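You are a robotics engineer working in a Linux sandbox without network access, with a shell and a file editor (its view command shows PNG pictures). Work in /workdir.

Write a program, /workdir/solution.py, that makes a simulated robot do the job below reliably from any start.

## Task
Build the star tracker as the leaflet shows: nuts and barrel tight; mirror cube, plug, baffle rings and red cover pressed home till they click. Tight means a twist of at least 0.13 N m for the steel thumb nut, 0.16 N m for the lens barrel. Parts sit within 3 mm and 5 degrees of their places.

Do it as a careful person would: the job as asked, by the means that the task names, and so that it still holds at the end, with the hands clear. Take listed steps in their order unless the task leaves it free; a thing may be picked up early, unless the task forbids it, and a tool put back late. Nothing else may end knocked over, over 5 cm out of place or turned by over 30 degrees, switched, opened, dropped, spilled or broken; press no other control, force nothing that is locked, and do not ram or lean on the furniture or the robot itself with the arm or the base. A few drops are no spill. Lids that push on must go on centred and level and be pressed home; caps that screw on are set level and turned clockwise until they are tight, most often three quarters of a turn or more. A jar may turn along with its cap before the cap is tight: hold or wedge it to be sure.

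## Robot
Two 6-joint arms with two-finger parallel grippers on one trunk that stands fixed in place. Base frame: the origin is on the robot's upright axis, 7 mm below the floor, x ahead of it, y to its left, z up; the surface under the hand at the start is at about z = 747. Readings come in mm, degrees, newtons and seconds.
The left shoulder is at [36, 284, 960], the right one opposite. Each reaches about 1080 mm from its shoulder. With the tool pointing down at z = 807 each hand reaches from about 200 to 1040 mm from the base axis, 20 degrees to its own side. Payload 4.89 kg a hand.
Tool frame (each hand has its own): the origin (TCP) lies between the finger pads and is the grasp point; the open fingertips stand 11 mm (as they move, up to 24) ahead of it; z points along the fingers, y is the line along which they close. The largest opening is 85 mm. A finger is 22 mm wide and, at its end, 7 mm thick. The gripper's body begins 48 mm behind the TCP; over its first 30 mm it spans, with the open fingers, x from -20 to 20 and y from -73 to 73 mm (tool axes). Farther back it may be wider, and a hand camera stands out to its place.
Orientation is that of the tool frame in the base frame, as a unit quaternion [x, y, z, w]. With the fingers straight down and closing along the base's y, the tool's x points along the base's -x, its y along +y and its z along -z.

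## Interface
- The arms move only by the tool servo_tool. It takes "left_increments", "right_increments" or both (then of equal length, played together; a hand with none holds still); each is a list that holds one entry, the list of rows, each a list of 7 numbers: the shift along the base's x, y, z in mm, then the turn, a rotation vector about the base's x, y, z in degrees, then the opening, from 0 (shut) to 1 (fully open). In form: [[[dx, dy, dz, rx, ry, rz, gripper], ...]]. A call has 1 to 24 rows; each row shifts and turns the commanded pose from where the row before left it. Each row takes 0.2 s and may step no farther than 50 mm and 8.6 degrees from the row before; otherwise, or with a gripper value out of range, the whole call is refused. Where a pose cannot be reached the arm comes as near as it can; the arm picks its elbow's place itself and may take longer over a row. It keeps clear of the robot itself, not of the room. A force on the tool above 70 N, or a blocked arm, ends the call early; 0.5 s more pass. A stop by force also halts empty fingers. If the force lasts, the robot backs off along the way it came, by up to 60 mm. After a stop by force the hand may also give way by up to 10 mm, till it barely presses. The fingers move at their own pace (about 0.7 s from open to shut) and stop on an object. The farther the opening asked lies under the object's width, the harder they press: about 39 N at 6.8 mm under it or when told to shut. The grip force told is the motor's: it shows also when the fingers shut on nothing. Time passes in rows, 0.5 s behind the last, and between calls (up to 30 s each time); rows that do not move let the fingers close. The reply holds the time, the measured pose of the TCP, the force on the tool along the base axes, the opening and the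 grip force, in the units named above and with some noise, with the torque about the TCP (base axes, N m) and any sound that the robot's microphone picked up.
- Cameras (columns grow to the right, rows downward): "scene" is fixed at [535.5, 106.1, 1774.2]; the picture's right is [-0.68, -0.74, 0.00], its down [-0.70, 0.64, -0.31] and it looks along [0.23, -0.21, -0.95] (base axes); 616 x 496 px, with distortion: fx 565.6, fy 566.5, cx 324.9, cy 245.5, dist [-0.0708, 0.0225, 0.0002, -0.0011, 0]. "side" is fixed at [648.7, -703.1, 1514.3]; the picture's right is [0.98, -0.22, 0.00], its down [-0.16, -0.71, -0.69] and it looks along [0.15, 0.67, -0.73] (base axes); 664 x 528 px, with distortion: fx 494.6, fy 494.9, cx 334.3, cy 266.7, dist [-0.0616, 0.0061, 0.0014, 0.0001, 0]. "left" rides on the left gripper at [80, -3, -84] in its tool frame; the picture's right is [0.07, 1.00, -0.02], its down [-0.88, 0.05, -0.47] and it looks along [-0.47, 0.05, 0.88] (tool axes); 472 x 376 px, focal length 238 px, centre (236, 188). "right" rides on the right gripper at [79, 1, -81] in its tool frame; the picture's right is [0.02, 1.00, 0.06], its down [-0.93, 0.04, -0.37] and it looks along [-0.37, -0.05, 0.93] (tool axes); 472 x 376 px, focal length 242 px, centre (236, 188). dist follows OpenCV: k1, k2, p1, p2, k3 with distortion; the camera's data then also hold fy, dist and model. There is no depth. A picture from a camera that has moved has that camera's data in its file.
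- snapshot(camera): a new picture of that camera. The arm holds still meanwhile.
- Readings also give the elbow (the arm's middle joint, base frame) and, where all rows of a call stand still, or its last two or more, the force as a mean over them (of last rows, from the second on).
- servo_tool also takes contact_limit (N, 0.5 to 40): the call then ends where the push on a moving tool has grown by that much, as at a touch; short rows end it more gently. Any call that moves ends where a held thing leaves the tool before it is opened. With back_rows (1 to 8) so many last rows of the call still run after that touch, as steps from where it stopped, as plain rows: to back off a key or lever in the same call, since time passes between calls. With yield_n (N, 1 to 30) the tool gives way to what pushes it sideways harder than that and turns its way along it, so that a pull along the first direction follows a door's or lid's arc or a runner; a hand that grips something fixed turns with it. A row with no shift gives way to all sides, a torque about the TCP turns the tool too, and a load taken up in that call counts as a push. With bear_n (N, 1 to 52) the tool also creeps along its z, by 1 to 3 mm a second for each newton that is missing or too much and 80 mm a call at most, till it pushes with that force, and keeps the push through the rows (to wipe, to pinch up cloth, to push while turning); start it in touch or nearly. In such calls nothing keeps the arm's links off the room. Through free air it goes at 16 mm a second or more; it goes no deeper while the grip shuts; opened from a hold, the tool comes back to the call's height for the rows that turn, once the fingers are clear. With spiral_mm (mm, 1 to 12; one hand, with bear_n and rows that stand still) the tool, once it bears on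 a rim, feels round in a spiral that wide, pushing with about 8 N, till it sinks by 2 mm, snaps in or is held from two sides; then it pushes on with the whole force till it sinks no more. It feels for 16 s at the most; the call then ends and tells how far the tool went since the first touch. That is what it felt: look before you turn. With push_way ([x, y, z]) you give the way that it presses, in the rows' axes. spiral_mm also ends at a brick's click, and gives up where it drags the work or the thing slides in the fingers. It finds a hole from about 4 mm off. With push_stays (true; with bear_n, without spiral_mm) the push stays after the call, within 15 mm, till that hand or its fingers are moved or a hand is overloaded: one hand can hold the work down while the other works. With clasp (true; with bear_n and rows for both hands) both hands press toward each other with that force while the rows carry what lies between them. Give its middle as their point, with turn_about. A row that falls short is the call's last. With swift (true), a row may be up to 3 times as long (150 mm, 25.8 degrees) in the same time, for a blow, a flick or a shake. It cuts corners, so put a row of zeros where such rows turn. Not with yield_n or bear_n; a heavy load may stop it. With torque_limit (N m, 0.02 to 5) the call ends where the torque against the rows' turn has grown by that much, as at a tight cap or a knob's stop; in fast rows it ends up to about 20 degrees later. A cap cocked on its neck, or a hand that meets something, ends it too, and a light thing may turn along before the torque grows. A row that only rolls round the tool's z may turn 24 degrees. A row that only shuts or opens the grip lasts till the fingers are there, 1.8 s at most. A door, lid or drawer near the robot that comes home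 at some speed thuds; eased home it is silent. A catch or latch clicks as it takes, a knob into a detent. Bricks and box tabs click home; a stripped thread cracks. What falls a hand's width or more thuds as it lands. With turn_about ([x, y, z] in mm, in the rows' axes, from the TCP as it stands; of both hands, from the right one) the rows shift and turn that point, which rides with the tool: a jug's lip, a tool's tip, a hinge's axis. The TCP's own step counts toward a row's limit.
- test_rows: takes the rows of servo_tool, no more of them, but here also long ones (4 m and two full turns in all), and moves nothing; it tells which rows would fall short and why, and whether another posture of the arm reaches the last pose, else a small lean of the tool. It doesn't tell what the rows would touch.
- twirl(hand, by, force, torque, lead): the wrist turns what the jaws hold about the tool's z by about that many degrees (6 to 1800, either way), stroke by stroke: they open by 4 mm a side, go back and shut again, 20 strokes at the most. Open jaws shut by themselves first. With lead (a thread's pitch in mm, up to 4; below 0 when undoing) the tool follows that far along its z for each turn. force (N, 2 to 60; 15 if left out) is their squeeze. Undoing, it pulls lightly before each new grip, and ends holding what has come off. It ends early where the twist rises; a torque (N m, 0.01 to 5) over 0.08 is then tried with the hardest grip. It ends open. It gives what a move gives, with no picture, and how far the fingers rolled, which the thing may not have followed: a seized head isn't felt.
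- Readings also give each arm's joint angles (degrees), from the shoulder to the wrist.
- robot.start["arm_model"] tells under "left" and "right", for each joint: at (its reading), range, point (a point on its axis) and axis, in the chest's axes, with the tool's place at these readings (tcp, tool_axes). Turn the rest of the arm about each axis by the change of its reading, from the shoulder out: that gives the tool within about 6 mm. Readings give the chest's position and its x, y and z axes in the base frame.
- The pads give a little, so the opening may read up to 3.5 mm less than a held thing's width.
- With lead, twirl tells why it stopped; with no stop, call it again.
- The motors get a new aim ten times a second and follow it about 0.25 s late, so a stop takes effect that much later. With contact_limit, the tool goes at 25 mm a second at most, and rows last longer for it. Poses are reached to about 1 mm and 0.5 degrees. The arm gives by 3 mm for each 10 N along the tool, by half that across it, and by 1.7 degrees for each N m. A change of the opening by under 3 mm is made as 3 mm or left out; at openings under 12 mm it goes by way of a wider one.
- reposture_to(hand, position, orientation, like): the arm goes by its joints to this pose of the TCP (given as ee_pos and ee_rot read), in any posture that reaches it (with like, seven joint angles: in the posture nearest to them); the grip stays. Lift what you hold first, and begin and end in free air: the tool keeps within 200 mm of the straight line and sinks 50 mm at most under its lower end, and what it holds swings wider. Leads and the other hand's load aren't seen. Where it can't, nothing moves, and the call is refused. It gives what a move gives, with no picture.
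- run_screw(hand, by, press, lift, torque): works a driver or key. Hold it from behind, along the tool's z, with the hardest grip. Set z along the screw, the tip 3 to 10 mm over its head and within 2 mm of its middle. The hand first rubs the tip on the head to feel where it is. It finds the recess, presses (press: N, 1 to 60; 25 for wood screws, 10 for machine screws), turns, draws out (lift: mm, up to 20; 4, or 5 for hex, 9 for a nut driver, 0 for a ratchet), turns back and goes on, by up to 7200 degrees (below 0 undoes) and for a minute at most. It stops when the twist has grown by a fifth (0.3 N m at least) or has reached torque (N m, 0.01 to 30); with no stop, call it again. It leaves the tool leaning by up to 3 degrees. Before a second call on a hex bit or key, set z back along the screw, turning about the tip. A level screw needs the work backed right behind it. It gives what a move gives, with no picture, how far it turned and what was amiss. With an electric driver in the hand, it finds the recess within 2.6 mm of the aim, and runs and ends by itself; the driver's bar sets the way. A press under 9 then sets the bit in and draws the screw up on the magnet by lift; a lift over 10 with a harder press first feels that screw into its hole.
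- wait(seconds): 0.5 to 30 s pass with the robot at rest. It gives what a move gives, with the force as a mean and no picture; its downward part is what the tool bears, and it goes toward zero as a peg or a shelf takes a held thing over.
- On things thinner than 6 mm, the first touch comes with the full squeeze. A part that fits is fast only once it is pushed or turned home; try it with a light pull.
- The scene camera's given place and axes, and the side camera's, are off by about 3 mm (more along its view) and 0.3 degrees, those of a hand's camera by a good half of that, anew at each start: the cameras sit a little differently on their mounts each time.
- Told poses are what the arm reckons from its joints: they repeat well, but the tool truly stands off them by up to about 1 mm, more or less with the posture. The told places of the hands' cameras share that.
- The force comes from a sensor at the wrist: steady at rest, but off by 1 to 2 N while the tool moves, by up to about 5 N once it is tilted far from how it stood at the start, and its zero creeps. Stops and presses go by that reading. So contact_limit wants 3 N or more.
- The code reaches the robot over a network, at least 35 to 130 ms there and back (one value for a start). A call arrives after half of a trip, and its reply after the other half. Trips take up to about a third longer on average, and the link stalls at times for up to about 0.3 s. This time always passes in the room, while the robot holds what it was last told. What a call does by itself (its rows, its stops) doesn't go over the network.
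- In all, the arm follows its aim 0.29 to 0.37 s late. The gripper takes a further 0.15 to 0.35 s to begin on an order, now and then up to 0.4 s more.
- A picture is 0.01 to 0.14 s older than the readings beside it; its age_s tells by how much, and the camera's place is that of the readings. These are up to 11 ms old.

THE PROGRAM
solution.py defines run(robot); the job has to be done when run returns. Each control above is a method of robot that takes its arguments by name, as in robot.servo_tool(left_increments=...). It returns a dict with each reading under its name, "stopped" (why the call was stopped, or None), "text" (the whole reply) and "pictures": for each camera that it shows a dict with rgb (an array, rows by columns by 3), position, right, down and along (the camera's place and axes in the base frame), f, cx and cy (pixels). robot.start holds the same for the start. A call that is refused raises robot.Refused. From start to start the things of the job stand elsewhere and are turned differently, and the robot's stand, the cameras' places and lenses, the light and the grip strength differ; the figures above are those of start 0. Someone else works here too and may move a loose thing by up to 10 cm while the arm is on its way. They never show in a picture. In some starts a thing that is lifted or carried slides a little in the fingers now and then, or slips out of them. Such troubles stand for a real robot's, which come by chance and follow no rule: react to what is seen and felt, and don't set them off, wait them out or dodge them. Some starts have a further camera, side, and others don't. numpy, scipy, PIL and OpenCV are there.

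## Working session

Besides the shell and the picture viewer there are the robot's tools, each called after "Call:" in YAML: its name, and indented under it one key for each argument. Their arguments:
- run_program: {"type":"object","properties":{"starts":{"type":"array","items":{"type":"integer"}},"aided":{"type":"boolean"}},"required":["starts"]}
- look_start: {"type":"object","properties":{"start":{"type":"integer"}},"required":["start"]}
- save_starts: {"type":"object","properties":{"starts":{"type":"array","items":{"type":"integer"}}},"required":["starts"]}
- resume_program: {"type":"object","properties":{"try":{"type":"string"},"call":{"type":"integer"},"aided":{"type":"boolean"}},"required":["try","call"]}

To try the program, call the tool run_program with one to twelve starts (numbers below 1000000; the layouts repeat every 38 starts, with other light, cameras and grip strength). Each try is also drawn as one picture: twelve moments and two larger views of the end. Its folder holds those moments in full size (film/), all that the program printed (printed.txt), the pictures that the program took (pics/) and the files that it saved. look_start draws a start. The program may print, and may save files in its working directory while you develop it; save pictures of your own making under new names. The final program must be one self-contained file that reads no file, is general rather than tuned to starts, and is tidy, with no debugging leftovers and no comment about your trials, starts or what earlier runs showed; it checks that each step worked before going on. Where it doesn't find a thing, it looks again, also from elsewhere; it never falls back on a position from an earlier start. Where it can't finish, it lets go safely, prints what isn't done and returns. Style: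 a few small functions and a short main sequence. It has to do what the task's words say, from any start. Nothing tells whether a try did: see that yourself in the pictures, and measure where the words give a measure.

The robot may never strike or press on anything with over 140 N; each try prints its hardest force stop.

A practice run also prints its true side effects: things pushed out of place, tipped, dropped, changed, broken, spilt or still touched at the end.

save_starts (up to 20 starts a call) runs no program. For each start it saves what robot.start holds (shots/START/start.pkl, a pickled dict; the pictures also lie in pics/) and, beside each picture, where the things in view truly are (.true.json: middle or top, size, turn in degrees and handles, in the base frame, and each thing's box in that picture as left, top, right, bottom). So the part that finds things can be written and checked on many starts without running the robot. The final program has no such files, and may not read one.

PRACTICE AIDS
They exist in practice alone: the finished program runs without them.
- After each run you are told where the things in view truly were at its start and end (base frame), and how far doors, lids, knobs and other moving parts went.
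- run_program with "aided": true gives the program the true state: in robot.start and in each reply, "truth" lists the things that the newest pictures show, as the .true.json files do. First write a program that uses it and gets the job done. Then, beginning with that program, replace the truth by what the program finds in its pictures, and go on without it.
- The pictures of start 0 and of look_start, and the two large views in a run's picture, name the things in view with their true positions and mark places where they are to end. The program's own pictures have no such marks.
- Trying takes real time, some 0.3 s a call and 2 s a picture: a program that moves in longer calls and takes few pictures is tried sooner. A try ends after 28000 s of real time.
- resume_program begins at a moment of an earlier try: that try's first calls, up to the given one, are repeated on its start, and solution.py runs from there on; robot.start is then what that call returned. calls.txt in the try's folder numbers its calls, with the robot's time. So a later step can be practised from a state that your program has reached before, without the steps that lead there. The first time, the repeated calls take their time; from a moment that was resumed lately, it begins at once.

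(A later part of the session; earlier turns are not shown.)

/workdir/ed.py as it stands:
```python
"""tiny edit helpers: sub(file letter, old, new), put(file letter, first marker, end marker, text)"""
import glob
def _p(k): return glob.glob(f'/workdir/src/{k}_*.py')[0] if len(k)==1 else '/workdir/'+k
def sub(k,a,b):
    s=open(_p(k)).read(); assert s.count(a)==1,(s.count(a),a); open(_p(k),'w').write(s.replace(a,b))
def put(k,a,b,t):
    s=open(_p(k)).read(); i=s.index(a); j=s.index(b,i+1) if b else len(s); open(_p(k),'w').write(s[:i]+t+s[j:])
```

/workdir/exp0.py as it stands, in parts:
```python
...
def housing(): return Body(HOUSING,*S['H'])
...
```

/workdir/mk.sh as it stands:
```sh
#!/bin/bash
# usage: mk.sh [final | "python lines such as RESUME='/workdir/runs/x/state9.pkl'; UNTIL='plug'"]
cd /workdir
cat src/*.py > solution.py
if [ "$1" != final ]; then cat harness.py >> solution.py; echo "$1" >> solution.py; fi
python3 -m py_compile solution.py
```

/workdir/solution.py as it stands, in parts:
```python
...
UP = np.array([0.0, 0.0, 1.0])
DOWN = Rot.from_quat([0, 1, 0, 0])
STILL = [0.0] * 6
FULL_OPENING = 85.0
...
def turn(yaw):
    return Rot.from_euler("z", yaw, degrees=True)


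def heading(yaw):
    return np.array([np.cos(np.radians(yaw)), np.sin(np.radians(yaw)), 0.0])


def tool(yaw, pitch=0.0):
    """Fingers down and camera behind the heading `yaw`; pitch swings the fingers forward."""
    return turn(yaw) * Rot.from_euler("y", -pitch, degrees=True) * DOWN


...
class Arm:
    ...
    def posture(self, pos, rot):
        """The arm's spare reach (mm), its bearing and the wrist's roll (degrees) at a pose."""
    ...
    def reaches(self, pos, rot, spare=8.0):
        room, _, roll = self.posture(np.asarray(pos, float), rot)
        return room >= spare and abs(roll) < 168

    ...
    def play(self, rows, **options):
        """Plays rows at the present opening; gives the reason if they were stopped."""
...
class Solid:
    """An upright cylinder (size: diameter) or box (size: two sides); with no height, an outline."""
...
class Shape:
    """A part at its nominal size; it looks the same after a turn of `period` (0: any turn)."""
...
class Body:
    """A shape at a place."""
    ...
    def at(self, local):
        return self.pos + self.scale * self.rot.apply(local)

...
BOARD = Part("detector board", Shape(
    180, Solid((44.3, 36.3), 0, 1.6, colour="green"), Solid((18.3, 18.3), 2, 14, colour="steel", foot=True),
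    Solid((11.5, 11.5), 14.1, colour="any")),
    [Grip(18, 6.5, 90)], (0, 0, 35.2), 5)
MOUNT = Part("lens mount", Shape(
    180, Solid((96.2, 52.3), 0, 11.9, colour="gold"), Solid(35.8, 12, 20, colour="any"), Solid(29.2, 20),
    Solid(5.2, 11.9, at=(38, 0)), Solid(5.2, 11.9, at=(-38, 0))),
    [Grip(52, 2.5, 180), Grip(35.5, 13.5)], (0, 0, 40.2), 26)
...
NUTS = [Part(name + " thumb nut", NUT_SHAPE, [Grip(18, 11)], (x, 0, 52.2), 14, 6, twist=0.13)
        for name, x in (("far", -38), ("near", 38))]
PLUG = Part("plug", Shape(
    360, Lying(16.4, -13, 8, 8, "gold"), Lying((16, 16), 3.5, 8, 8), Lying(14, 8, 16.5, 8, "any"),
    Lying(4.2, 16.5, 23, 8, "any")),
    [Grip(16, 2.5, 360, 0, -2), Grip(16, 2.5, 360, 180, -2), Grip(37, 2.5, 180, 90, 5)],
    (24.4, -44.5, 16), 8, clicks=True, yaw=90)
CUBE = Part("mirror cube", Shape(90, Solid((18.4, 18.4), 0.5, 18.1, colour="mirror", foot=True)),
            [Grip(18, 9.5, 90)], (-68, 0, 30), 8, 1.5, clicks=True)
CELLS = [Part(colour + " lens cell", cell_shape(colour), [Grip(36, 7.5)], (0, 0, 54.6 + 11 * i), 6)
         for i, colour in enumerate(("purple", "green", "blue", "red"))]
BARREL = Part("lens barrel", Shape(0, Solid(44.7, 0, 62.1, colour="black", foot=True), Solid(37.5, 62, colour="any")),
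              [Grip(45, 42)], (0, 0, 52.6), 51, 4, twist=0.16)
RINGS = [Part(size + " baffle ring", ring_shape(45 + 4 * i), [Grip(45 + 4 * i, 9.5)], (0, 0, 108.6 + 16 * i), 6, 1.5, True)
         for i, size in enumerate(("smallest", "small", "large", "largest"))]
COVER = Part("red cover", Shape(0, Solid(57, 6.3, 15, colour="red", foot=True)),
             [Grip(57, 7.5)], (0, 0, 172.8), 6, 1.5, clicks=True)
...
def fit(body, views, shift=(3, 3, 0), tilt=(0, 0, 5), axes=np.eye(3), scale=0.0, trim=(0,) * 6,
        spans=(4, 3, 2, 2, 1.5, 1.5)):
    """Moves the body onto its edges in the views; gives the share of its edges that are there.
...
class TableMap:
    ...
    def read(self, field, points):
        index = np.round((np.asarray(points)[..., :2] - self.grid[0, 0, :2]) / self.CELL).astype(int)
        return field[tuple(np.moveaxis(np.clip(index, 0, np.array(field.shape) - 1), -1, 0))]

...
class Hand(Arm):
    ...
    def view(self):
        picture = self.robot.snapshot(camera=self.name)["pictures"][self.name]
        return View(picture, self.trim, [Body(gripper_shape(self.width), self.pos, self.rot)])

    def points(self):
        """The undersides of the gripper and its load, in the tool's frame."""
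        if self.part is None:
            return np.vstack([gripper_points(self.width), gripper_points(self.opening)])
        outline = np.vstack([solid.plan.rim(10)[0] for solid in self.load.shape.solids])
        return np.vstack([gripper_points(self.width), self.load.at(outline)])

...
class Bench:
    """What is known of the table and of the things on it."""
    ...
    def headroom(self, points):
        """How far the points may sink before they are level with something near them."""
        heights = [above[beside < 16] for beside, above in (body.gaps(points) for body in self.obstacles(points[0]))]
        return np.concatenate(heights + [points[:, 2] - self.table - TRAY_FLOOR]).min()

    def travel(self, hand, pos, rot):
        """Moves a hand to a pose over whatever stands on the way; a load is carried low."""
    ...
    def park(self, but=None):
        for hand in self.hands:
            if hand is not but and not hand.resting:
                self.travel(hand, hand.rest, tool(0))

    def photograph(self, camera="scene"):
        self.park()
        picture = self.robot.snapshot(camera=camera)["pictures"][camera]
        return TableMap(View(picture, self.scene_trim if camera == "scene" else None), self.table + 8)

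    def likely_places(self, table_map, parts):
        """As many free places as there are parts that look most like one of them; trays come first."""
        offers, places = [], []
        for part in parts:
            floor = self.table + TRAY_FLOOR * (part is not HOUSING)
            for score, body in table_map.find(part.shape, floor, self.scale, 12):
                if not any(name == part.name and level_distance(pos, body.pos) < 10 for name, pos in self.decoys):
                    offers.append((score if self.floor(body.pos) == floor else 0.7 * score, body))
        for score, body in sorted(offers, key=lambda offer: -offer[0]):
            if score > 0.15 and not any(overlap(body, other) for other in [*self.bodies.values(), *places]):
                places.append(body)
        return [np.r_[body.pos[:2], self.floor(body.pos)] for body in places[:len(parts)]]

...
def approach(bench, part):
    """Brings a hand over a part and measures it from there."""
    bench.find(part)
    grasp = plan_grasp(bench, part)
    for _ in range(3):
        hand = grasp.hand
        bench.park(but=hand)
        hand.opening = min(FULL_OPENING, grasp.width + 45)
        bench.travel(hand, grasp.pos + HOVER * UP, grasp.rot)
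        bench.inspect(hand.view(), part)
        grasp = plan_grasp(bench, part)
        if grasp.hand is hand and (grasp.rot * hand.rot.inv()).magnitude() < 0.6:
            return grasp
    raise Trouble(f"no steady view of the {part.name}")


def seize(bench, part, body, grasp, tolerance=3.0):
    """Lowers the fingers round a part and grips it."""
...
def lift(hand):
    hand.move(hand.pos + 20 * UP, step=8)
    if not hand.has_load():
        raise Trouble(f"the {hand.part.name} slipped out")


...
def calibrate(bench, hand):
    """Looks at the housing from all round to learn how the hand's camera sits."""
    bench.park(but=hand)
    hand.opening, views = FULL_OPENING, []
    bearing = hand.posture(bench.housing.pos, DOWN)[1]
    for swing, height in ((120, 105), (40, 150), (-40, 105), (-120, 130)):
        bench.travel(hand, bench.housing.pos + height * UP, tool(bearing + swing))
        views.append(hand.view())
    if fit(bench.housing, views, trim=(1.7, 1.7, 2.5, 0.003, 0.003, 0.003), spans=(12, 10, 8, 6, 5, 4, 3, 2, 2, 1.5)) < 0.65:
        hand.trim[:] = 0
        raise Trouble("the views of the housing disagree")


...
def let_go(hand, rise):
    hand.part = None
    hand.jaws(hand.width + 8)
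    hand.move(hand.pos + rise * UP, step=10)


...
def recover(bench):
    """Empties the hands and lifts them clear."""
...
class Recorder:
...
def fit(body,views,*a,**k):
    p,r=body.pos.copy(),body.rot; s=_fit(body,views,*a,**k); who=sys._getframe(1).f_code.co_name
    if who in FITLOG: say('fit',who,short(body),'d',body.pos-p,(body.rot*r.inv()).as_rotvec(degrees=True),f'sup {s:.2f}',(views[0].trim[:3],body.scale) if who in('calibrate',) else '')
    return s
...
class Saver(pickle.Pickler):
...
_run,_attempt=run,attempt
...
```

Call:
run_program:
  starts: [39,54,55,57,58,59,60,61,63,64,65,66]

```text
start 39: the program ran to its end; ended at 987 s after 514 calls; force stops 0; side effects: none; picture: runs/017_start39/film.png
truly, at the start (base frame, mm): tracker housing middle [711.0, 7.0, 780.0], turned -58.0 degrees; detector board middle [879.0, 141.0, 760.0], turned 67.0 degrees; lens mount middle [922.0, 232.0, 763.0], turned -132.0 degrees; purple lens cell middle [835.0, 267.0, 761.0], turned -152.0 degrees; green lens cell middle [885.0, 291.0, 761.0], turned 102.0 degrees; blue lens cell middle [823.0, 221.0, 761.0], turned -93.0 degrees; red lens cell middle [792.0, 163.0, 761.0], turned 136.0 degrees; steel thumb nut middle [741.0, 181.0, 762.0], turned -172.0 degrees; steel thumb nut middle [741.0, 218.0, 762.0], turned 130.0 degrees; lens barrel middle [701.0, -219.0, 783.0], turned 23.0 degrees; smallest baffle ring middle [655.0, -263.0, 764.0], turned 2.0 degrees; small baffle ring middle [752.0, -402.0, 764.0], turned -124.0 degrees; large baffle ring middle [747.0, -320.0, 764.0], turned -156.0 degrees; largest baffle ring middle [776.0, -240.0, 764.0], turned -131.0 degrees; baffle cover middle [599.0, -358.0, 761.0], turned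 3.0 degrees; mirror cube middle [764.0, 280.0, 762.0], turned -176.0 degrees
truly, at the end (base frame, mm): tracker housing middle [761.0, -10.0, 780.0], turned 163.0 degrees; detector board middle [762.0, -10.0, 789.0], turned -17.0 degrees; lens mount middle [761.0, -11.0, 797.0], turned -17.0 degrees; purple lens cell middle [761.0, -10.0, 809.0], turned 160.0 degrees; green lens cell middle [762.0, -11.0, 819.0], turned 83.0 degrees; blue lens cell middle [762.0, -10.0, 830.0], turned -96.0 degrees; red lens cell middle [762.0, -10.0, 840.0], turned 133.0 degrees; steel thumb nut middle [727.0, 1.0, 808.0], turned 36.0 degrees; steel thumb nut middle [796.0, -21.0, 808.0], turned -7.0 degrees; lens barrel middle [761.0, -11.0, 829.0], turned -114.0 degrees; smallest baffle ring middle [761.0, -11.0, 863.0], turned 14.0 degrees; small baffle ring middle [761.0, -11.0, 878.0], turned -141.0 degrees; large baffle ring middle [761.0, -11.0, 894.0], turned -159.0 degrees; largest baffle ring middle [761.0, -11.0, 909.0], turned -179.0 degrees; baffle cover middle [761.0, -11.0, 922.0], turned 0.0 degrees; mirror cube middle [823.0, -29.0, 786.0], turned 163.0 degrees
The star tracker is built.

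start 54: the program ran to its end; ended at 962 s after 482 calls; force stops 0; side effects: none; picture: runs/017_start54/film.png
truly, at the start (base frame, mm): tracker housing middle [698.0, 22.0, 766.0], turned 27.0 degrees; detector board middle [802.0, 156.0, 746.0], turned 25.0 degrees; lens mount middle [897.0, 241.0, 749.0], turned -115.0 degrees; purple lens cell middle [811.0, 295.0, 747.0], turned 25.0 degrees; green lens cell middle [737.0, 192.0, 747.0], turned -71.0 degrees; blue lens cell middle [856.0, 332.0, 747.0], turned -33.0 degrees; red lens cell middle [768.0, 244.0, 747.0], turned 130.0 degrees; steel thumb nut middle [674.0, 249.0, 748.0], turned -19.0 degrees; steel thumb nut middle [732.0, 259.0, 748.0], turned -57.0 degrees; lens barrel middle [784.0, -218.0, 768.0], turned -113.0 degrees; smallest baffle ring middle [868.0, -396.0, 749.0], turned -51.0 degrees; small baffle ring middle [789.0, -373.0, 749.0], turned -56.0 degrees; large baffle ring middle [791.0, -277.0, 749.0], turned -147.0 degrees; largest baffle ring middle [906.0, -284.0, 749.0], turned 105.0 degrees; baffle cover middle [905.0, -210.0, 747.0], turned -108.0 degrees; mirror cube middle [772.0, 302.0, 748.0], turned -115.0 degrees
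truly, at the end (base frame, mm): tracker housing middle [744.0, -55.0, 766.0], turned 178.0 degrees; detector board middle [744.0, -55.0, 775.0], turned -2.0 degrees; lens mount middle [744.0, -56.0, 782.0], turned 178.0 degrees; purple lens cell middle [744.0, -56.0, 795.0], turned 23.0 degrees; green lens cell middle [744.0, -56.0, 805.0], turned -73.0 degrees; blue lens cell middle [745.0, -56.0, 815.0], turned -35.0 degrees; red lens cell middle [745.0, -56.0, 826.0], turned 127.0 degrees; steel thumb nut middle [780.0, -56.0, 793.0], turned 103.0 degrees; steel thumb nut middle [709.0, -54.0, 793.0], turned 58.0 degrees; lens barrel middle [744.0, -56.0, 814.0], turned -71.0 degrees; smallest baffle ring middle [744.0, -56.0, 848.0], turned -53.0 degrees; small baffle ring middle [744.0, -56.0, 863.0], turned -57.0 degrees; large baffle ring middle [744.0, -56.0, 878.0], turned -150.0 degrees; largest baffle ring middle [744.0, -56.0, 893.0], turned 103.0 degrees; baffle cover middle [744.0, -56.0, 906.0], turned -156.0 degrees; mirror cube middle [808.0, -57.0, 772.0], turned -92.0 degrees
The star tracker is built.

start 55: the program ran to its end; ended at 915 s after 481 calls; force stops 0; side effects: none; picture: runs/017_start55/film.png
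truly, at the start (base frame, mm): tracker housing middle [710.0, 90.0, 773.0], turned 95.0 degrees; detector board middle [893.0, 254.0, 751.0], turned -77.0 degrees; lens mount middle [915.0, 415.0, 754.0], turned -88.0 degrees; purple lens cell middle [813.0, 326.0, 752.0], turned -165.0 degrees; green lens cell middle [830.0, 398.0, 752.0], turned -134.0 degrees; blue lens cell middle [802.0, 258.0, 752.0], turned -116.0 degrees; red lens cell middle [857.0, 443.0, 752.0], turned -73.0 degrees; steel thumb nut middle [711.0, 275.0, 754.0], turned -138.0 degrees; steel thumb nut middle [720.0, 328.0, 754.0], turned -129.0 degrees; lens barrel middle [758.0, -77.0, 775.0], turned 24.0 degrees; smallest baffle ring middle [868.0, -245.0, 755.0], turned 120.0 degrees; small baffle ring middle [900.0, -194.0, 755.0], turned -49.0 degrees; large baffle ring middle [757.0, -183.0, 755.0], turned -55.0 degrees; largest baffle ring middle [785.0, -243.0, 755.0], turned 100.0 degrees; baffle cover middle [891.0, -102.0, 752.0], turned 13.0 degrees; mirror cube middle [772.0, 382.0, 753.0], turned -71.0 degrees
truly, at the end (base frame, mm): tracker housing middle [727.0, 48.0, 773.0], turned 178.0 degrees; detector board middle [728.0, 49.0, 782.0], turned -2.0 degrees; lens mount middle [727.0, 48.0, 789.0], turned 178.0 degrees; purple lens cell middle [727.0, 48.0, 802.0], turned -168.0 degrees; green lens cell middle [728.0, 48.0, 813.0], turned -151.0 degrees; blue lens cell middle [728.0, 48.0, 824.0], turned -30.0 degrees; red lens cell middle [728.0, 49.0, 834.0], turned -75.0 degrees; steel thumb nut middle [690.0, 50.0, 801.0], turned 101.0 degrees; steel thumb nut middle [765.0, 47.0, 801.0], turned 114.0 degrees; lens barrel middle [727.0, 48.0, 822.0], turned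 -154.0 degrees; smallest baffle ring middle [727.0, 48.0, 857.0], turned 103.0 degrees; small baffle ring middle [727.0, 48.0, 873.0], turned -50.0 degrees; large baffle ring middle [727.0, 48.0, 889.0], turned -42.0 degrees; largest baffle ring middle [727.0, 48.0, 905.0], turned 97.0 degrees; baffle cover middle [727.0, 48.0, 917.0], turned 9.0 degrees; mirror cube middle [794.0, 46.0, 779.0], turned -2.0 degrees
Trying again: the lens barrel is not where it seemed to be
The star tracker is built.

start 57: the program ran to its end; ended at 962 s after 493 calls; force stops 0; side effects: none; picture: runs/017_start57/film.png
truly, at the start (base frame, mm): tracker housing middle [752.0, 38.0, 777.0], turned 147.0 degrees; detector board middle [941.0, 220.0, 757.0], turned 19.0 degrees; lens mount middle [922.0, 323.0, 759.0], turned -43.0 degrees; purple lens cell middle [841.0, 378.0, 758.0], turned -138.0 degrees; green lens cell middle [852.0, 221.0, 758.0], turned -90.0 degrees; blue lens cell middle [873.0, 169.0, 758.0], turned -98.0 degrees; red lens cell middle [838.0, 294.0, 758.0], turned 74.0 degrees; steel thumb nut middle [780.0, 148.0, 759.0], turned -109.0 degrees; steel thumb nut middle [784.0, 196.0, 759.0], turned 132.0 degrees; lens barrel middle [751.0, -173.0, 779.0], turned -89.0 degrees; smallest baffle ring middle [875.0, -379.0, 760.0], turned 26.0 degrees; small baffle ring middle [905.0, -213.0, 760.0], turned -141.0 degrees; large baffle ring middle [744.0, -258.0, 760.0], turned 19.0 degrees; largest baffle ring middle [737.0, -334.0, 760.0], turned -14.0 degrees; baffle cover middle [901.0, -282.0, 758.0], turned 138.0 degrees; mirror cube middle [758.0, 285.0, 759.0], turned -81.0 degrees
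truly, at the end (base frame, mm): tracker housing middle [734.0, 33.0, 777.0], turned 174.0 degrees; detector board middle [734.0, 34.0, 786.0], turned -6.0 degrees; lens mount middle [734.0, 33.0, 793.0], turned -6.0 degrees; purple lens cell middle [734.0, 33.0, 805.0], turned -70.0 degrees; green lens cell middle [735.0, 33.0, 816.0], turned -97.0 degrees; blue lens cell middle [735.0, 33.0, 826.0], turned -45.0 degrees; red lens cell middle [734.0, 33.0, 836.0], turned 66.0 degrees; steel thumb nut middle [699.0, 37.0, 804.0], turned -130.0 degrees; steel thumb nut middle [770.0, 30.0, 804.0], turned 96.0 degrees; lens barrel middle [734.0, 33.0, 825.0], turned 141.0 degrees; smallest baffle ring middle [734.0, 33.0, 858.0], turned -40.0 degrees; small baffle ring middle [734.0, 33.0, 873.0], turned -147.0 degrees; large baffle ring middle [734.0, 33.0, 888.0], turned 12.0 degrees; largest baffle ring middle [734.0, 33.0, 903.0], turned -21.0 degrees; baffle cover middle [734.0, 33.0, 916.0], turned 131.0 degrees; mirror cube middle [798.0, 27.0, 783.0], turned -96.0 degrees
The star tracker is built.

start 58: the program ran to its end; ended at 969 s after 508 calls; force stops 0; side effects: none; picture: runs/017_start58/film.png
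truly, at the start (base frame, mm): tracker housing middle [872.0, 18.0, 777.0], turned -29.0 degrees; detector board middle [965.0, 229.0, 755.0], turned -112.0 degrees; lens mount middle [975.0, 341.0, 758.0], turned -111.0 degrees; purple lens cell middle [892.0, 209.0, 756.0], turned -47.0 degrees; green lens cell middle [881.0, 273.0, 756.0], turned -115.0 degrees; blue lens cell middle [885.0, 414.0, 756.0], turned -99.0 degrees; red lens cell middle [895.0, 328.0, 756.0], turned -1.0 degrees; steel thumb nut middle [797.0, 253.0, 758.0], turned -114.0 degrees; steel thumb nut middle [811.0, 297.0, 758.0], turned -67.0 degrees; lens barrel middle [763.0, -203.0, 779.0], turned 47.0 degrees; smallest baffle ring middle [751.0, -284.0, 759.0], turned -136.0 degrees; small baffle ring middle [899.0, -375.0, 759.0], turned -25.0 degrees; large baffle ring middle [765.0, -377.0, 759.0], turned -68.0 degrees; largest baffle ring middle [912.0, -220.0, 759.0], turned 98.0 degrees; baffle cover middle [892.0, -302.0, 756.0], turned 93.0 degrees; mirror cube middle [832.0, 335.0, 757.0], turned 96.0 degrees
truly, at the end (base frame, mm): tracker housing middle [775.0, 10.0, 777.0], turned 171.0 degrees; detector board middle [775.0, 9.0, 786.0], turned 171.0 degrees; lens mount middle [776.0, 9.0, 794.0], turned 170.0 degrees; purple lens cell middle [776.0, 9.0, 807.0], turned -132.0 degrees; green lens cell middle [775.0, 9.0, 817.0], turned -122.0 degrees; blue lens cell middle [775.0, 10.0, 828.0], turned 178.0 degrees; red lens cell middle [775.0, 10.0, 839.0], turned -12.0 degrees; steel thumb nut middle [812.0, 4.0, 805.0], turned -179.0 degrees; steel thumb nut middle [738.0, 16.0, 805.0], turned -136.0 degrees; lens barrel middle [776.0, 9.0, 827.0], turned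 -8.0 degrees; smallest baffle ring middle [776.0, 9.0, 864.0], turned -148.0 degrees; small baffle ring middle [776.0, 9.0, 880.0], turned -21.0 degrees; large baffle ring middle [776.0, 9.0, 896.0], turned -19.0 degrees; largest baffle ring middle [776.0, 9.0, 912.0], turned 88.0 degrees; baffle cover middle [776.0, 9.0, 925.0], turned 83.0 degrees; mirror cube middle [841.0, -1.0, 783.0], turned 81.0 degrees
The star tracker is built.

start 59: the program ran to its end; ended at 1049 s after 532 calls; force stops 0; side effects: none; picture: runs/017_start59/film.png
truly, at the start (base frame, mm): tracker housing middle [739.0, 127.0, 762.0], turned -44.0 degrees; detector board middle [882.0, 418.0, 741.0], turned 123.0 degrees; lens mount middle [813.0, 510.0, 744.0], turned -65.0 degrees; purple lens cell middle [795.0, 385.0, 742.0], turned 73.0 degrees; green lens cell middle [841.0, 357.0, 742.0], turned -59.0 degrees; blue lens cell middle [751.0, 437.0, 742.0], turned 30.0 degrees; red lens cell middle [759.0, 490.0, 742.0], turned 114.0 degrees; steel thumb nut middle [779.0, 287.0, 743.0], turned -132.0 degrees; steel thumb nut middle [743.0, 342.0, 743.0], turned 103.0 degrees; lens barrel middle [786.0, -74.0, 764.0], turned 65.0 degrees; smallest baffle ring middle [949.0, -162.0, 745.0], turned -38.0 degrees; small baffle ring middle [871.0, 1.0, 745.0], turned -52.0 degrees; large baffle ring middle [917.0, -97.0, 745.0], turned -114.0 degrees; largest baffle ring middle [874.0, -220.0, 745.0], turned -156.0 degrees; baffle cover middle [840.0, -142.0, 742.0], turned 90.0 degrees; mirror cube middle [698.0, 411.0, 743.0], turned -119.0 degrees
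truly, at the end (base frame, mm): tracker housing middle [753.0, 54.0, 762.0], turned -154.0 degrees; detector board middle [753.0, 54.0, 770.0], turned -154.0 degrees; lens mount middle [753.0, 54.0, 778.0], turned -154.0 degrees; purple lens cell middle [753.0, 54.0, 790.0], turned 83.0 degrees; green lens cell middle [754.0, 54.0, 801.0], turned -47.0 degrees; blue lens cell middle [754.0, 54.0, 811.0], turned 27.0 degrees; red lens cell middle [754.0, 54.0, 822.0], turned 111.0 degrees; steel thumb nut middle [720.0, 38.0, 789.0], turned -96.0 degrees; steel thumb nut middle [785.0, 70.0, 789.0], turned 124.0 degrees; lens barrel middle [753.0, 54.0, 810.0], turned -10.0 degrees; smallest baffle ring middle [753.0, 54.0, 844.0], turned -12.0 degrees; small baffle ring middle [753.0, 54.0, 860.0], turned 34.0 degrees; large baffle ring middle [753.0, 54.0, 875.0], turned -103.0 degrees; largest baffle ring middle [753.0, 54.0, 890.0], turned -115.0 degrees; baffle cover middle [753.0, 54.0, 903.0], turned 101.0 degrees; mirror cube middle [811.0, 83.0, 768.0], turned -64.0 degrees
Trying again: the fingers met something beside the lens mount
The star tracker is built.

start 60: the program ran to its end; ended at 880 s after 474 calls; force stops 0; side effects: none; picture: runs/017_start60/film.png
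truly, at the start (base frame, mm): tracker housing middle [667.0, -45.0, 774.0], turned 83.0 degrees; detector board middle [827.0, 176.0, 753.0], turned 89.0 degrees; lens mount middle [784.0, 308.0, 756.0], turned -94.0 degrees; purple lens cell middle [708.0, 299.0, 754.0], turned -78.0 degrees; green lens cell middle [728.0, 140.0, 754.0], turned 82.0 degrees; blue lens cell middle [744.0, 187.0, 754.0], turned 19.0 degrees; red lens cell middle [714.0, 239.0, 754.0], turned 67.0 degrees; steel thumb nut middle [650.0, 116.0, 756.0], turned 164.0 degrees; steel thumb nut middle [661.0, 183.0, 756.0], turned 120.0 degrees; lens barrel middle [762.0, -223.0, 776.0], turned -66.0 degrees; smallest baffle ring middle [713.0, -259.0, 757.0], turned 51.0 degrees; small baffle ring middle [763.0, -430.0, 757.0], turned -96.0 degrees; large baffle ring middle [680.0, -329.0, 757.0], turned 16.0 degrees; largest baffle ring middle [832.0, -355.0, 757.0], turned 160.0 degrees; baffle cover middle [848.0, -275.0, 754.0], turned 166.0 degrees; mirror cube middle [625.0, 215.0, 755.0], turned -128.0 degrees
truly, at the end (base frame, mm): tracker housing middle [732.0, -25.0, 774.0], turned 179.0 degrees; detector board middle [733.0, -25.0, 783.0], turned 179.0 degrees; lens mount middle [732.0, -25.0, 790.0], turned 178.0 degrees; purple lens cell middle [732.0, -25.0, 802.0], turned -80.0 degrees; green lens cell middle [733.0, -25.0, 813.0], turned 50.0 degrees; blue lens cell middle [733.0, -26.0, 823.0], turned 18.0 degrees; red lens cell middle [732.0, -26.0, 834.0], turned 66.0 degrees; steel thumb nut middle [696.0, -24.0, 801.0], turned -171.0 degrees; steel thumb nut middle [768.0, -26.0, 801.0], turned 132.0 degrees; lens barrel middle [732.0, -25.0, 822.0], turned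 -49.0 degrees; smallest baffle ring middle [732.0, -25.0, 856.0], turned 50.0 degrees; small baffle ring middle [732.0, -25.0, 872.0], turned -128.0 degrees; large baffle ring middle [732.0, -25.0, 887.0], turned 15.0 degrees; largest baffle ring middle [732.0, -25.0, 902.0], turned 160.0 degrees; baffle cover middle [732.0, -25.0, 915.0], turned 164.0 degrees; mirror cube middle [797.0, -26.0, 780.0], turned -91.0 degrees
The star tracker is built.

start 61: the program ran to its end; ended at 350 s after 142 calls; force stops 0; side effects: none; picture: runs/017_start61/film.png
truly, at the start (base frame, mm): tracker housing middle [704.0, -127.0, 768.0], turned -14.0 degrees; detector board middle [872.0, 32.0, 747.0], turned 68.0 degrees; lens mount middle [965.0, 113.0, 750.0], turned -129.0 degrees; purple lens cell middle [889.0, 135.0, 748.0], turned 140.0 degrees; green lens cell middle [906.0, 200.0, 748.0], turned -4.0 degrees; blue lens cell middle [791.0, 47.0, 748.0], turned -134.0 degrees; red lens cell middle [823.0, 92.0, 748.0], turned -31.0 degrees; steel thumb nut middle [724.0, 130.0, 749.0], turned -126.0 degrees; steel thumb nut middle [754.0, 138.0, 749.0], turned -59.0 degrees; lens barrel middle [734.0, -325.0, 770.0], turned 13.0 degrees; smallest baffle ring middle [808.0, -539.0, 751.0], turned -79.0 degrees; small baffle ring middle [701.0, -413.0, 751.0], turned -55.0 degrees; large baffle ring middle [852.0, -349.0, 751.0], turned -152.0 degrees; largest baffle ring middle [687.0, -522.0, 751.0], turned -172.0 degrees; baffle cover middle [864.0, -435.0, 748.0], turned -31.0 degrees; mirror cube middle [826.0, 228.0, 749.0], turned 175.0 degrees
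truly, at the end (base frame, mm): tracker housing middle [733.0, -81.0, 768.0], turned 165.0 degrees; detector board middle [733.0, -82.0, 777.0], turned -15.0 degrees; lens mount middle [896.0, 242.0, 755.0], turned 179.0 degrees; purple lens cell middle [889.0, 135.0, 748.0], turned 140.0 degrees; green lens cell middle [906.0, 198.0, 748.0], turned -5.0 degrees; blue lens cell middle [791.0, 47.0, 748.0], turned -134.0 degrees; red lens cell middle [823.0, 92.0, 748.0], turned -31.0 degrees; steel thumb nut middle [724.0, 130.0, 749.0], turned -126.0 degrees; steel thumb nut middle [754.0, 138.0, 749.0], turned -59.0 degrees; lens barrel middle [734.0, -325.0, 770.0], turned 13.0 degrees; smallest baffle ring middle [808.0, -539.0, 751.0], turned -79.0 degrees; small baffle ring middle [701.0, -413.0, 751.0], turned -55.0 degrees; large baffle ring middle [852.0, -349.0, 751.0], turned -152.0 degrees; largest baffle ring middle [687.0, -522.0, 751.0], turned -172.0 degrees; baffle cover middle [864.0, -435.0, 748.0], turned -31.0 degrees; mirror cube middle [826.0, 228.0, 749.0], turned 175.0 degrees
Trying again: the left arm fell short: stopped in row 9 (left hand): the held thing left the tool; the commanded pose is now the measured one
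Trying again: the lens mount is not where it seemed to be
Trying again: the lens mount cannot be seen
Trying again: the lens mount is not where it seemed to be
Trying again: the fingers met something beside the lens mount
Trying again: the fingers met something beside the lens mount
Trying again: the fingers met something beside the lens mount
Trying again: no steady view of the lens mount
Not done: lens mount, far thumb nut, near thumb nut, plug, mirror cube, purple lens cell, green lens cell, blue lens cell, red lens cell, lens barrel,

start 63: the program ran to its end; ended at 894 s after 469 calls; force stops 0; side effects: none; picture: runs/017_start63/film.png
truly, at the start (base frame, mm): tracker housing middle [721.0, 66.0, 781.0], turned -75.0 degrees; detector board middle [856.0, 271.0, 760.0], turned -49.0 degrees; lens mount middle [841.0, 364.0, 763.0], turned -47.0 degrees; purple lens cell middle [767.0, 276.0, 761.0], turned 123.0 degrees; green lens cell middle [802.0, 219.0, 761.0], turned -29.0 degrees; blue lens cell middle [761.0, 430.0, 761.0], turned 96.0 degrees; red lens cell middle [751.0, 341.0, 761.0], turned -115.0 degrees; steel thumb nut middle [705.0, 327.0, 763.0], turned 103.0 degrees; steel thumb nut middle [681.0, 286.0, 763.0], turned 44.0 degrees; lens barrel middle [753.0, -112.0, 783.0], turned 101.0 degrees; smallest baffle ring middle [874.0, -326.0, 764.0], turned 134.0 degrees; small baffle ring middle [753.0, -207.0, 764.0], turned 131.0 degrees; large baffle ring middle [749.0, -287.0, 764.0], turned 155.0 degrees; largest baffle ring middle [860.0, -249.0, 764.0], turned -34.0 degrees; baffle cover middle [875.0, -145.0, 761.0], turned -130.0 degrees; mirror cube middle [688.0, 208.0, 762.0], turned -170.0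 degrees
truly, at the end (base frame, mm): tracker housing middle [741.0, 6.0, 781.0], turned 179.0 degrees; detector board middle [741.0, 6.0, 789.0], turned -1.0 degrees; lens mount middle [742.0, 6.0, 796.0], turned -1.0 degrees; purple lens cell middle [742.0, 6.0, 808.0], turned 123.0 degrees; green lens cell middle [742.0, 5.0, 819.0], turned 45.0 degrees; blue lens cell middle [742.0, 5.0, 829.0], turned 170.0 degrees; red lens cell middle [742.0, 5.0, 839.0], turned -116.0 degrees; steel thumb nut middle [706.0, 7.0, 807.0], turned 97.0 degrees; steel thumb nut middle [776.0, 6.0, 807.0], turned 54.0 degrees; lens barrel middle [742.0, 6.0, 827.0], turned -124.0 degrees; smallest baffle ring middle [742.0, 6.0, 861.0], turned 132.0 degrees; small baffle ring middle [742.0, 6.0, 876.0], turned 129.0 degrees; large baffle ring middle [742.0, 6.0, 891.0], turned 153.0 degrees; largest baffle ring middle [742.0, 6.0, 906.0], turned -35.0 degrees; baffle cover middle [742.0, 6.0, 918.0], turned 169.0 degrees; mirror cube middle [804.0, 6.0, 786.0], turned 180.0 degrees
The star tracker is built.

start 64: the program ran to its end; ended at 945 s after 490 calls; force stops 0; side effects: none; picture: runs/017_start64/film.png
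truly, at the start (base frame, mm): tracker housing middle [720.0, 166.0, 769.0], turned -166.0 degrees; detector board middle [905.0, 346.0, 749.0], turned 88.0 degrees; lens mount middle [847.0, 482.0, 751.0], turned 102.0 degrees; purple lens cell middle [823.0, 310.0, 749.0], turned 51.0 degrees; green lens cell middle [749.0, 429.0, 749.0], turned -142.0 degrees; blue lens cell middle [797.0, 405.0, 749.0], turned 119.0 degrees; red lens cell middle [753.0, 486.0, 749.0], turned 13.0 degrees; steel thumb nut middle [734.0, 305.0, 751.0], turned -84.0 degrees; steel thumb nut middle [724.0, 332.0, 751.0], turned -59.0 degrees; lens barrel middle [725.0, 22.0, 771.0], turned -18.0 degrees; smallest baffle ring middle [849.0, -202.0, 752.0], turned -145.0 degrees; small baffle ring middle [845.0, -115.0, 752.0], turned 107.0 degrees; large baffle ring middle [723.0, -72.0, 752.0], turned -73.0 degrees; largest baffle ring middle [699.0, -189.0, 752.0], turned -23.0 degrees; baffle cover middle [851.0, 1.0, 749.0], turned -171.0 degrees; mirror cube middle [684.0, 393.0, 750.0], turned 170.0 degrees
truly, at the end (base frame, mm): tracker housing middle [702.0, 136.0, 769.0], turned 178.0 degrees; detector board middle [702.0, 136.0, 778.0], turned 178.0 degrees; lens mount middle [703.0, 136.0, 785.0], turned -2.0 degrees; purple lens cell middle [703.0, 136.0, 798.0], turned 108.0 degrees; green lens cell middle [703.0, 136.0, 808.0], turned -144.0 degrees; blue lens cell middle [702.0, 136.0, 819.0], turned 117.0 degrees; red lens cell middle [702.0, 136.0, 829.0], turned -5.0 degrees; steel thumb nut middle [739.0, 135.0, 796.0], turned -65.0 degrees; steel thumb nut middle [666.0, 138.0, 796.0], turned -85.0 degrees; lens barrel middle [703.0, 136.0, 817.0],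 turned 180.0 degrees; smallest baffle ring middle [703.0, 136.0, 852.0], turned 152.0 degrees; small baffle ring middle [703.0, 136.0, 867.0], turned 104.0 degrees; large baffle ring middle [703.0, 136.0, 883.0], turned -90.0 degrees; largest baffle ring middle [703.0, 136.0, 898.0], turned -27.0 degrees; baffle cover middle [703.0, 136.0, 911.0], turned 126.0 degrees; mirror cube middle [767.0, 134.0, 775.0], turned 178.0 degrees
The star tracker is built.

start 65: the program ran to its end; ended at 999 s after 520 calls; force stops 0; side effects: none; picture: runs/017_start65/film.png
truly, at the start (base frame, mm): tracker housing middle [885.0, -31.0, 772.0], turned -172.0 degrees; detector board middle [934.0, 140.0, 752.0], turned 67.0 degrees; lens mount middle [947.0, 247.0, 754.0], turned -96.0 degrees; purple lens cell middle [856.0, 127.0, 753.0], turned -112.0 degrees; green lens cell middle [860.0, 180.0, 753.0], turned 101.0 degrees; blue lens cell middle [848.0, 306.0, 753.0], turned -177.0 degrees; red lens cell middle [836.0, 259.0, 753.0], turned 108.0 degrees; steel thumb nut middle [770.0, 130.0, 754.0], turned -45.0 degrees; steel thumb nut middle [770.0, 232.0, 754.0], turned -77.0 degrees; lens barrel middle [807.0, -237.0, 774.0], turned -102.0 degrees; smallest baffle ring middle [819.0, -303.0, 755.0], turned 129.0 degrees; small baffle ring middle [944.0, -396.0, 755.0], turned -10.0 degrees; large baffle ring middle [917.0, -238.0, 755.0], turned -101.0 degrees; largest baffle ring middle [799.0, -390.0, 755.0], turned 101.0 degrees; baffle cover middle [940.0, -305.0, 753.0], turned 176.0 degrees; mirror cube middle [759.0, 199.0, 753.0], turned -53.0 degrees
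truly, at the end (base frame, mm): tracker housing middle [760.0, -18.0, 772.0], turned 173.0 degrees; detector board middle [760.0, -18.0, 780.0], turned -7.0 degrees; lens mount middle [759.0, -18.0, 787.0], turned 172.0 degrees; purple lens cell middle [760.0, -18.0, 799.0], turned -180.0 degrees; green lens cell middle [760.0, -19.0, 809.0], turned 93.0 degrees; blue lens cell middle [760.0, -19.0, 820.0], turned 145.0 degrees; red lens cell middle [760.0, -18.0, 830.0], turned 99.0 degrees; steel thumb nut middle [795.0, -22.0, 798.0], turned -158.0 degrees; steel thumb nut middle [725.0, -13.0, 798.0], turned -113.0 degrees; lens barrel middle [759.0, -18.0, 818.0], turned 158.0 degrees; smallest baffle ring middle [759.0, -18.0, 852.0], turned 121.0 degrees; small baffle ring middle [759.0, -18.0, 867.0], turned 12.0 degrees; large baffle ring middle [759.0, -18.0, 882.0], turned -109.0 degrees; largest baffle ring middle [759.0, -18.0, 897.0], turned 109.0 degrees; baffle cover middle [759.0, -18.0, 909.0], turned 168.0 degrees; mirror cube middle [822.0, -26.0, 777.0], turned -98.0 degrees
Trying again: the fingers met something beside the lens mount
The star tracker is built.

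start 66: the program ran to its end; ended at 966 s after 481 calls; force stops 0; side effects: none; picture: runs/017_start66/film.png
truly, at the start (base frame, mm): tracker housing middle [887.0, -172.0, 779.0], turned 160.0 degrees; detector board middle [864.0, 48.0, 758.0], turned -134.0 degrees; lens mount middle [883.0, 203.0, 761.0], turned -114.0 degrees; purple lens cell middle [780.0, 59.0, 759.0], turned -162.0 degrees; green lens cell middle [790.0, 137.0, 759.0], turned -70.0 degrees; blue lens cell middle [822.0, 215.0, 759.0], turned 0.0 degrees; red lens cell middle [807.0, 295.0, 759.0], turned 35.0 degrees; steel thumb nut middle [706.0, 111.0, 761.0], turned 59.0 degrees; steel thumb nut middle [737.0, 132.0, 761.0], turned -82.0 degrees; lens barrel middle [702.0, -293.0, 781.0], turned 171.0 degrees; smallest baffle ring middle [802.0, -485.0, 762.0], turned -49.0 degrees; small baffle ring middle [711.0, -374.0, 762.0], turned -135.0 degrees; large baffle ring middle [807.0, -391.0, 762.0], turned -48.0 degrees; largest baffle ring middle [679.0, -469.0, 762.0], turned -174.0 degrees; baffle cover middle [784.0, -293.0, 759.0], turned -24.0 degrees; mirror cube middle [738.0, 226.0, 760.0], turned 0.0 degrees
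truly, at the end (base frame, mm): tracker housing middle [736.0, -52.0, 779.0], turned 175.0 degrees; detector board middle [736.0, -53.0, 788.0], turned -5.0 degrees; lens mount middle [737.0, -53.0, 795.0], turned 174.0 degrees; purple lens cell middle [737.0, -53.0, 808.0], turned -62.0 degrees; green lens cell middle [737.0, -53.0, 818.0], turned -75.0 degrees; blue lens cell middle [736.0, -53.0, 828.0], turned -6.0 degrees; red lens cell middle [736.0, -52.0, 839.0], turned -45.0 degrees; steel thumb nut middle [772.0, -56.0, 806.0], turned 113.0 degrees; steel thumb nut middle [700.0, -49.0, 806.0], turned -41.0 degrees; lens barrel middle [737.0, -53.0, 827.0], turned 112.0 degrees; smallest baffle ring middle [737.0, -53.0, 861.0], turned -9.0 degrees; small baffle ring middle [737.0, -53.0, 877.0], turned -141.0 degrees; large baffle ring middle [737.0, -53.0, 892.0], turned -55.0 degrees; largest baffle ring middle [737.0, -53.0, 907.0], turned -165.0 degrees; baffle cover middle [737.0, -53.0, 920.0], turned -30.0 degrees; mirror cube middle [800.0, -58.0, 785.0], turned -6.0 degrees
The star tracker is built.
```

```bash
cd /workdir && cp -r src src_017 && python3 - <<'E'
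from ed import *
sub('d','''    def likely_places(''','''    def look_round(self, hand, spot, heights):
        """Views of a spot from four sides, from as near to those heights over it as the hand gets."""
        self.park(but=hand)
        hand.opening, views = FULL_OPENING, []
        bearing = hand.posture(spot, DOWN)[1]
        for swing, height in zip((120, 40, -40, -120), heights):
            pos, rot = spot + height * UP, tool(bearing + swing)
            for _ in range(60):
                pos[2] += max(0, 25 - self.headroom(pos + rot.apply(hand.points())))
                pos -= 10 * heading(bearing) * (not hand.reaches(pos, rot))
            self.travel(hand, pos, rot)
            views.append(hand.view())
        return views

    def likely_places(''')
put('e','''    bench.park(but=hand)
    hand.opening, views = FULL_OPENING, []''','''    if fit(bench.housing, views, trim''','''    views = bench.look_round(hand, bench.housing.pos, (105, 150, 105, 130))
''')
E
cat > drops.py <<'E'

def run(robot):
    global REC
    REC=Recorder(robot); out=sys.stdout; sys.stdout=open('out.txt','w',buffering=1)
    bench=Bench(REC); rng=np.random.default_rng(int(robot.start['left_ee_pos'][0]*100)); cases=[]
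    _attempt(bench,set_up)
    parts=[MOUNT,NUTS[0],RINGS[rng.integers(4)],CELLS[rng.integers(2)],COVER,BOARD,PLUG,BARREL,CELLS[2+rng.integers(2)],CUBE,NUTS[1]]
    for part in parts:
        try:
            g=approach(bench,part); hand=seize(bench,part,bench.bodies[part.name],g); lift(hand)
            others=[b for n,b in bench.bodies.items() if hand.reaches(b.pos+120*UP,hand.rot,40)]
            if others and rng.random()<0.7:
                o=others[rng.integers(len(others))]; rim=o.at(o.shape.solids[int(o.shape.radius>90)].plan.rim(4)[0]); p=rim[rng.integers(len(rim))]
                w=p-o.pos; p=p+w/np.linalg.norm(w)*rng.uniform(0.1,0.5)*part.shape.radius
            else:
                rim=np.array([p for t in bench.trays for p in t.at(t.shape.solids[0].rim(10)[0]) if hand.reaches(p+120*UP,hand.rot,40) and bench.map.read(bench.map.to_edge,p)>110]); p=rim[rng.integers(len(rim))]+rng.normal(0,3,3)
            pos=np.r_[p[:2],hand.pos[2]]; pos[2]+=rng.uniform(10,20 if part in (MOUNT,BOARD) else 45)-bench.headroom(pos+hand.rot.apply(hand.points()))
            bench.travel(hand,pos,hand.rot); let_go(hand,30); hand.play([STILL]*5)
            m=bench.photograph(); truth=REC.snapshot(camera='scene')['truth']
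            near=np.r_[pos[:2]+rng.normal(0,10,2),bench.table]
            views=bench.look_round(hand,near,(85,)*4)
            cases.append((part,near,views,m.view,truth,dict(bench.bodies)))
            Saver(open('drops.pkl','wb')).dump((bench,cases))
            bench.bodies[part.name+'x']=Body(Shape(0,Solid(2*part.shape.radius,0,30,colour='any')),near,turn(0))
        except Trouble as t:
            print(part.name,t)
            try: recover(bench)
            except Trouble as t: print(t)
        except Exception: print(traceback.format_exc(limit=-2))
    sys.stdout=out; print(len(cases))
E
./mk.sh "" && cat drops.py >> solution.py; head -c 500 shots/0/pics/*scene.true.json
```

```text
{"time_s": 0.0, "things": [{"name": "tracker housing", "centre": [873.0, -48.0, 778.0], "size": [159.0, 94.0, 62.0], "yaw": 2.0, "tilt": 0, "foot_top_z": [747.0, 809.0], "box": [218, 194, 311, 283]}, {"name": "detector board", "centre": [875.0, 157.0, 758.0], "size": [41.0, 34.0, 13.0], "yaw": -159.0, "tilt": 0, "foot_top_z": [751.0, 764.0], "box": [165, 295, 193, 322]}, {"name": "lens mount", "centre": [881.0, 260.0, 761.0], "size": [90.0, 49.0, 19.0], "yaw": -109.0, "tilt": 0, "foot_top_z": [7
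```

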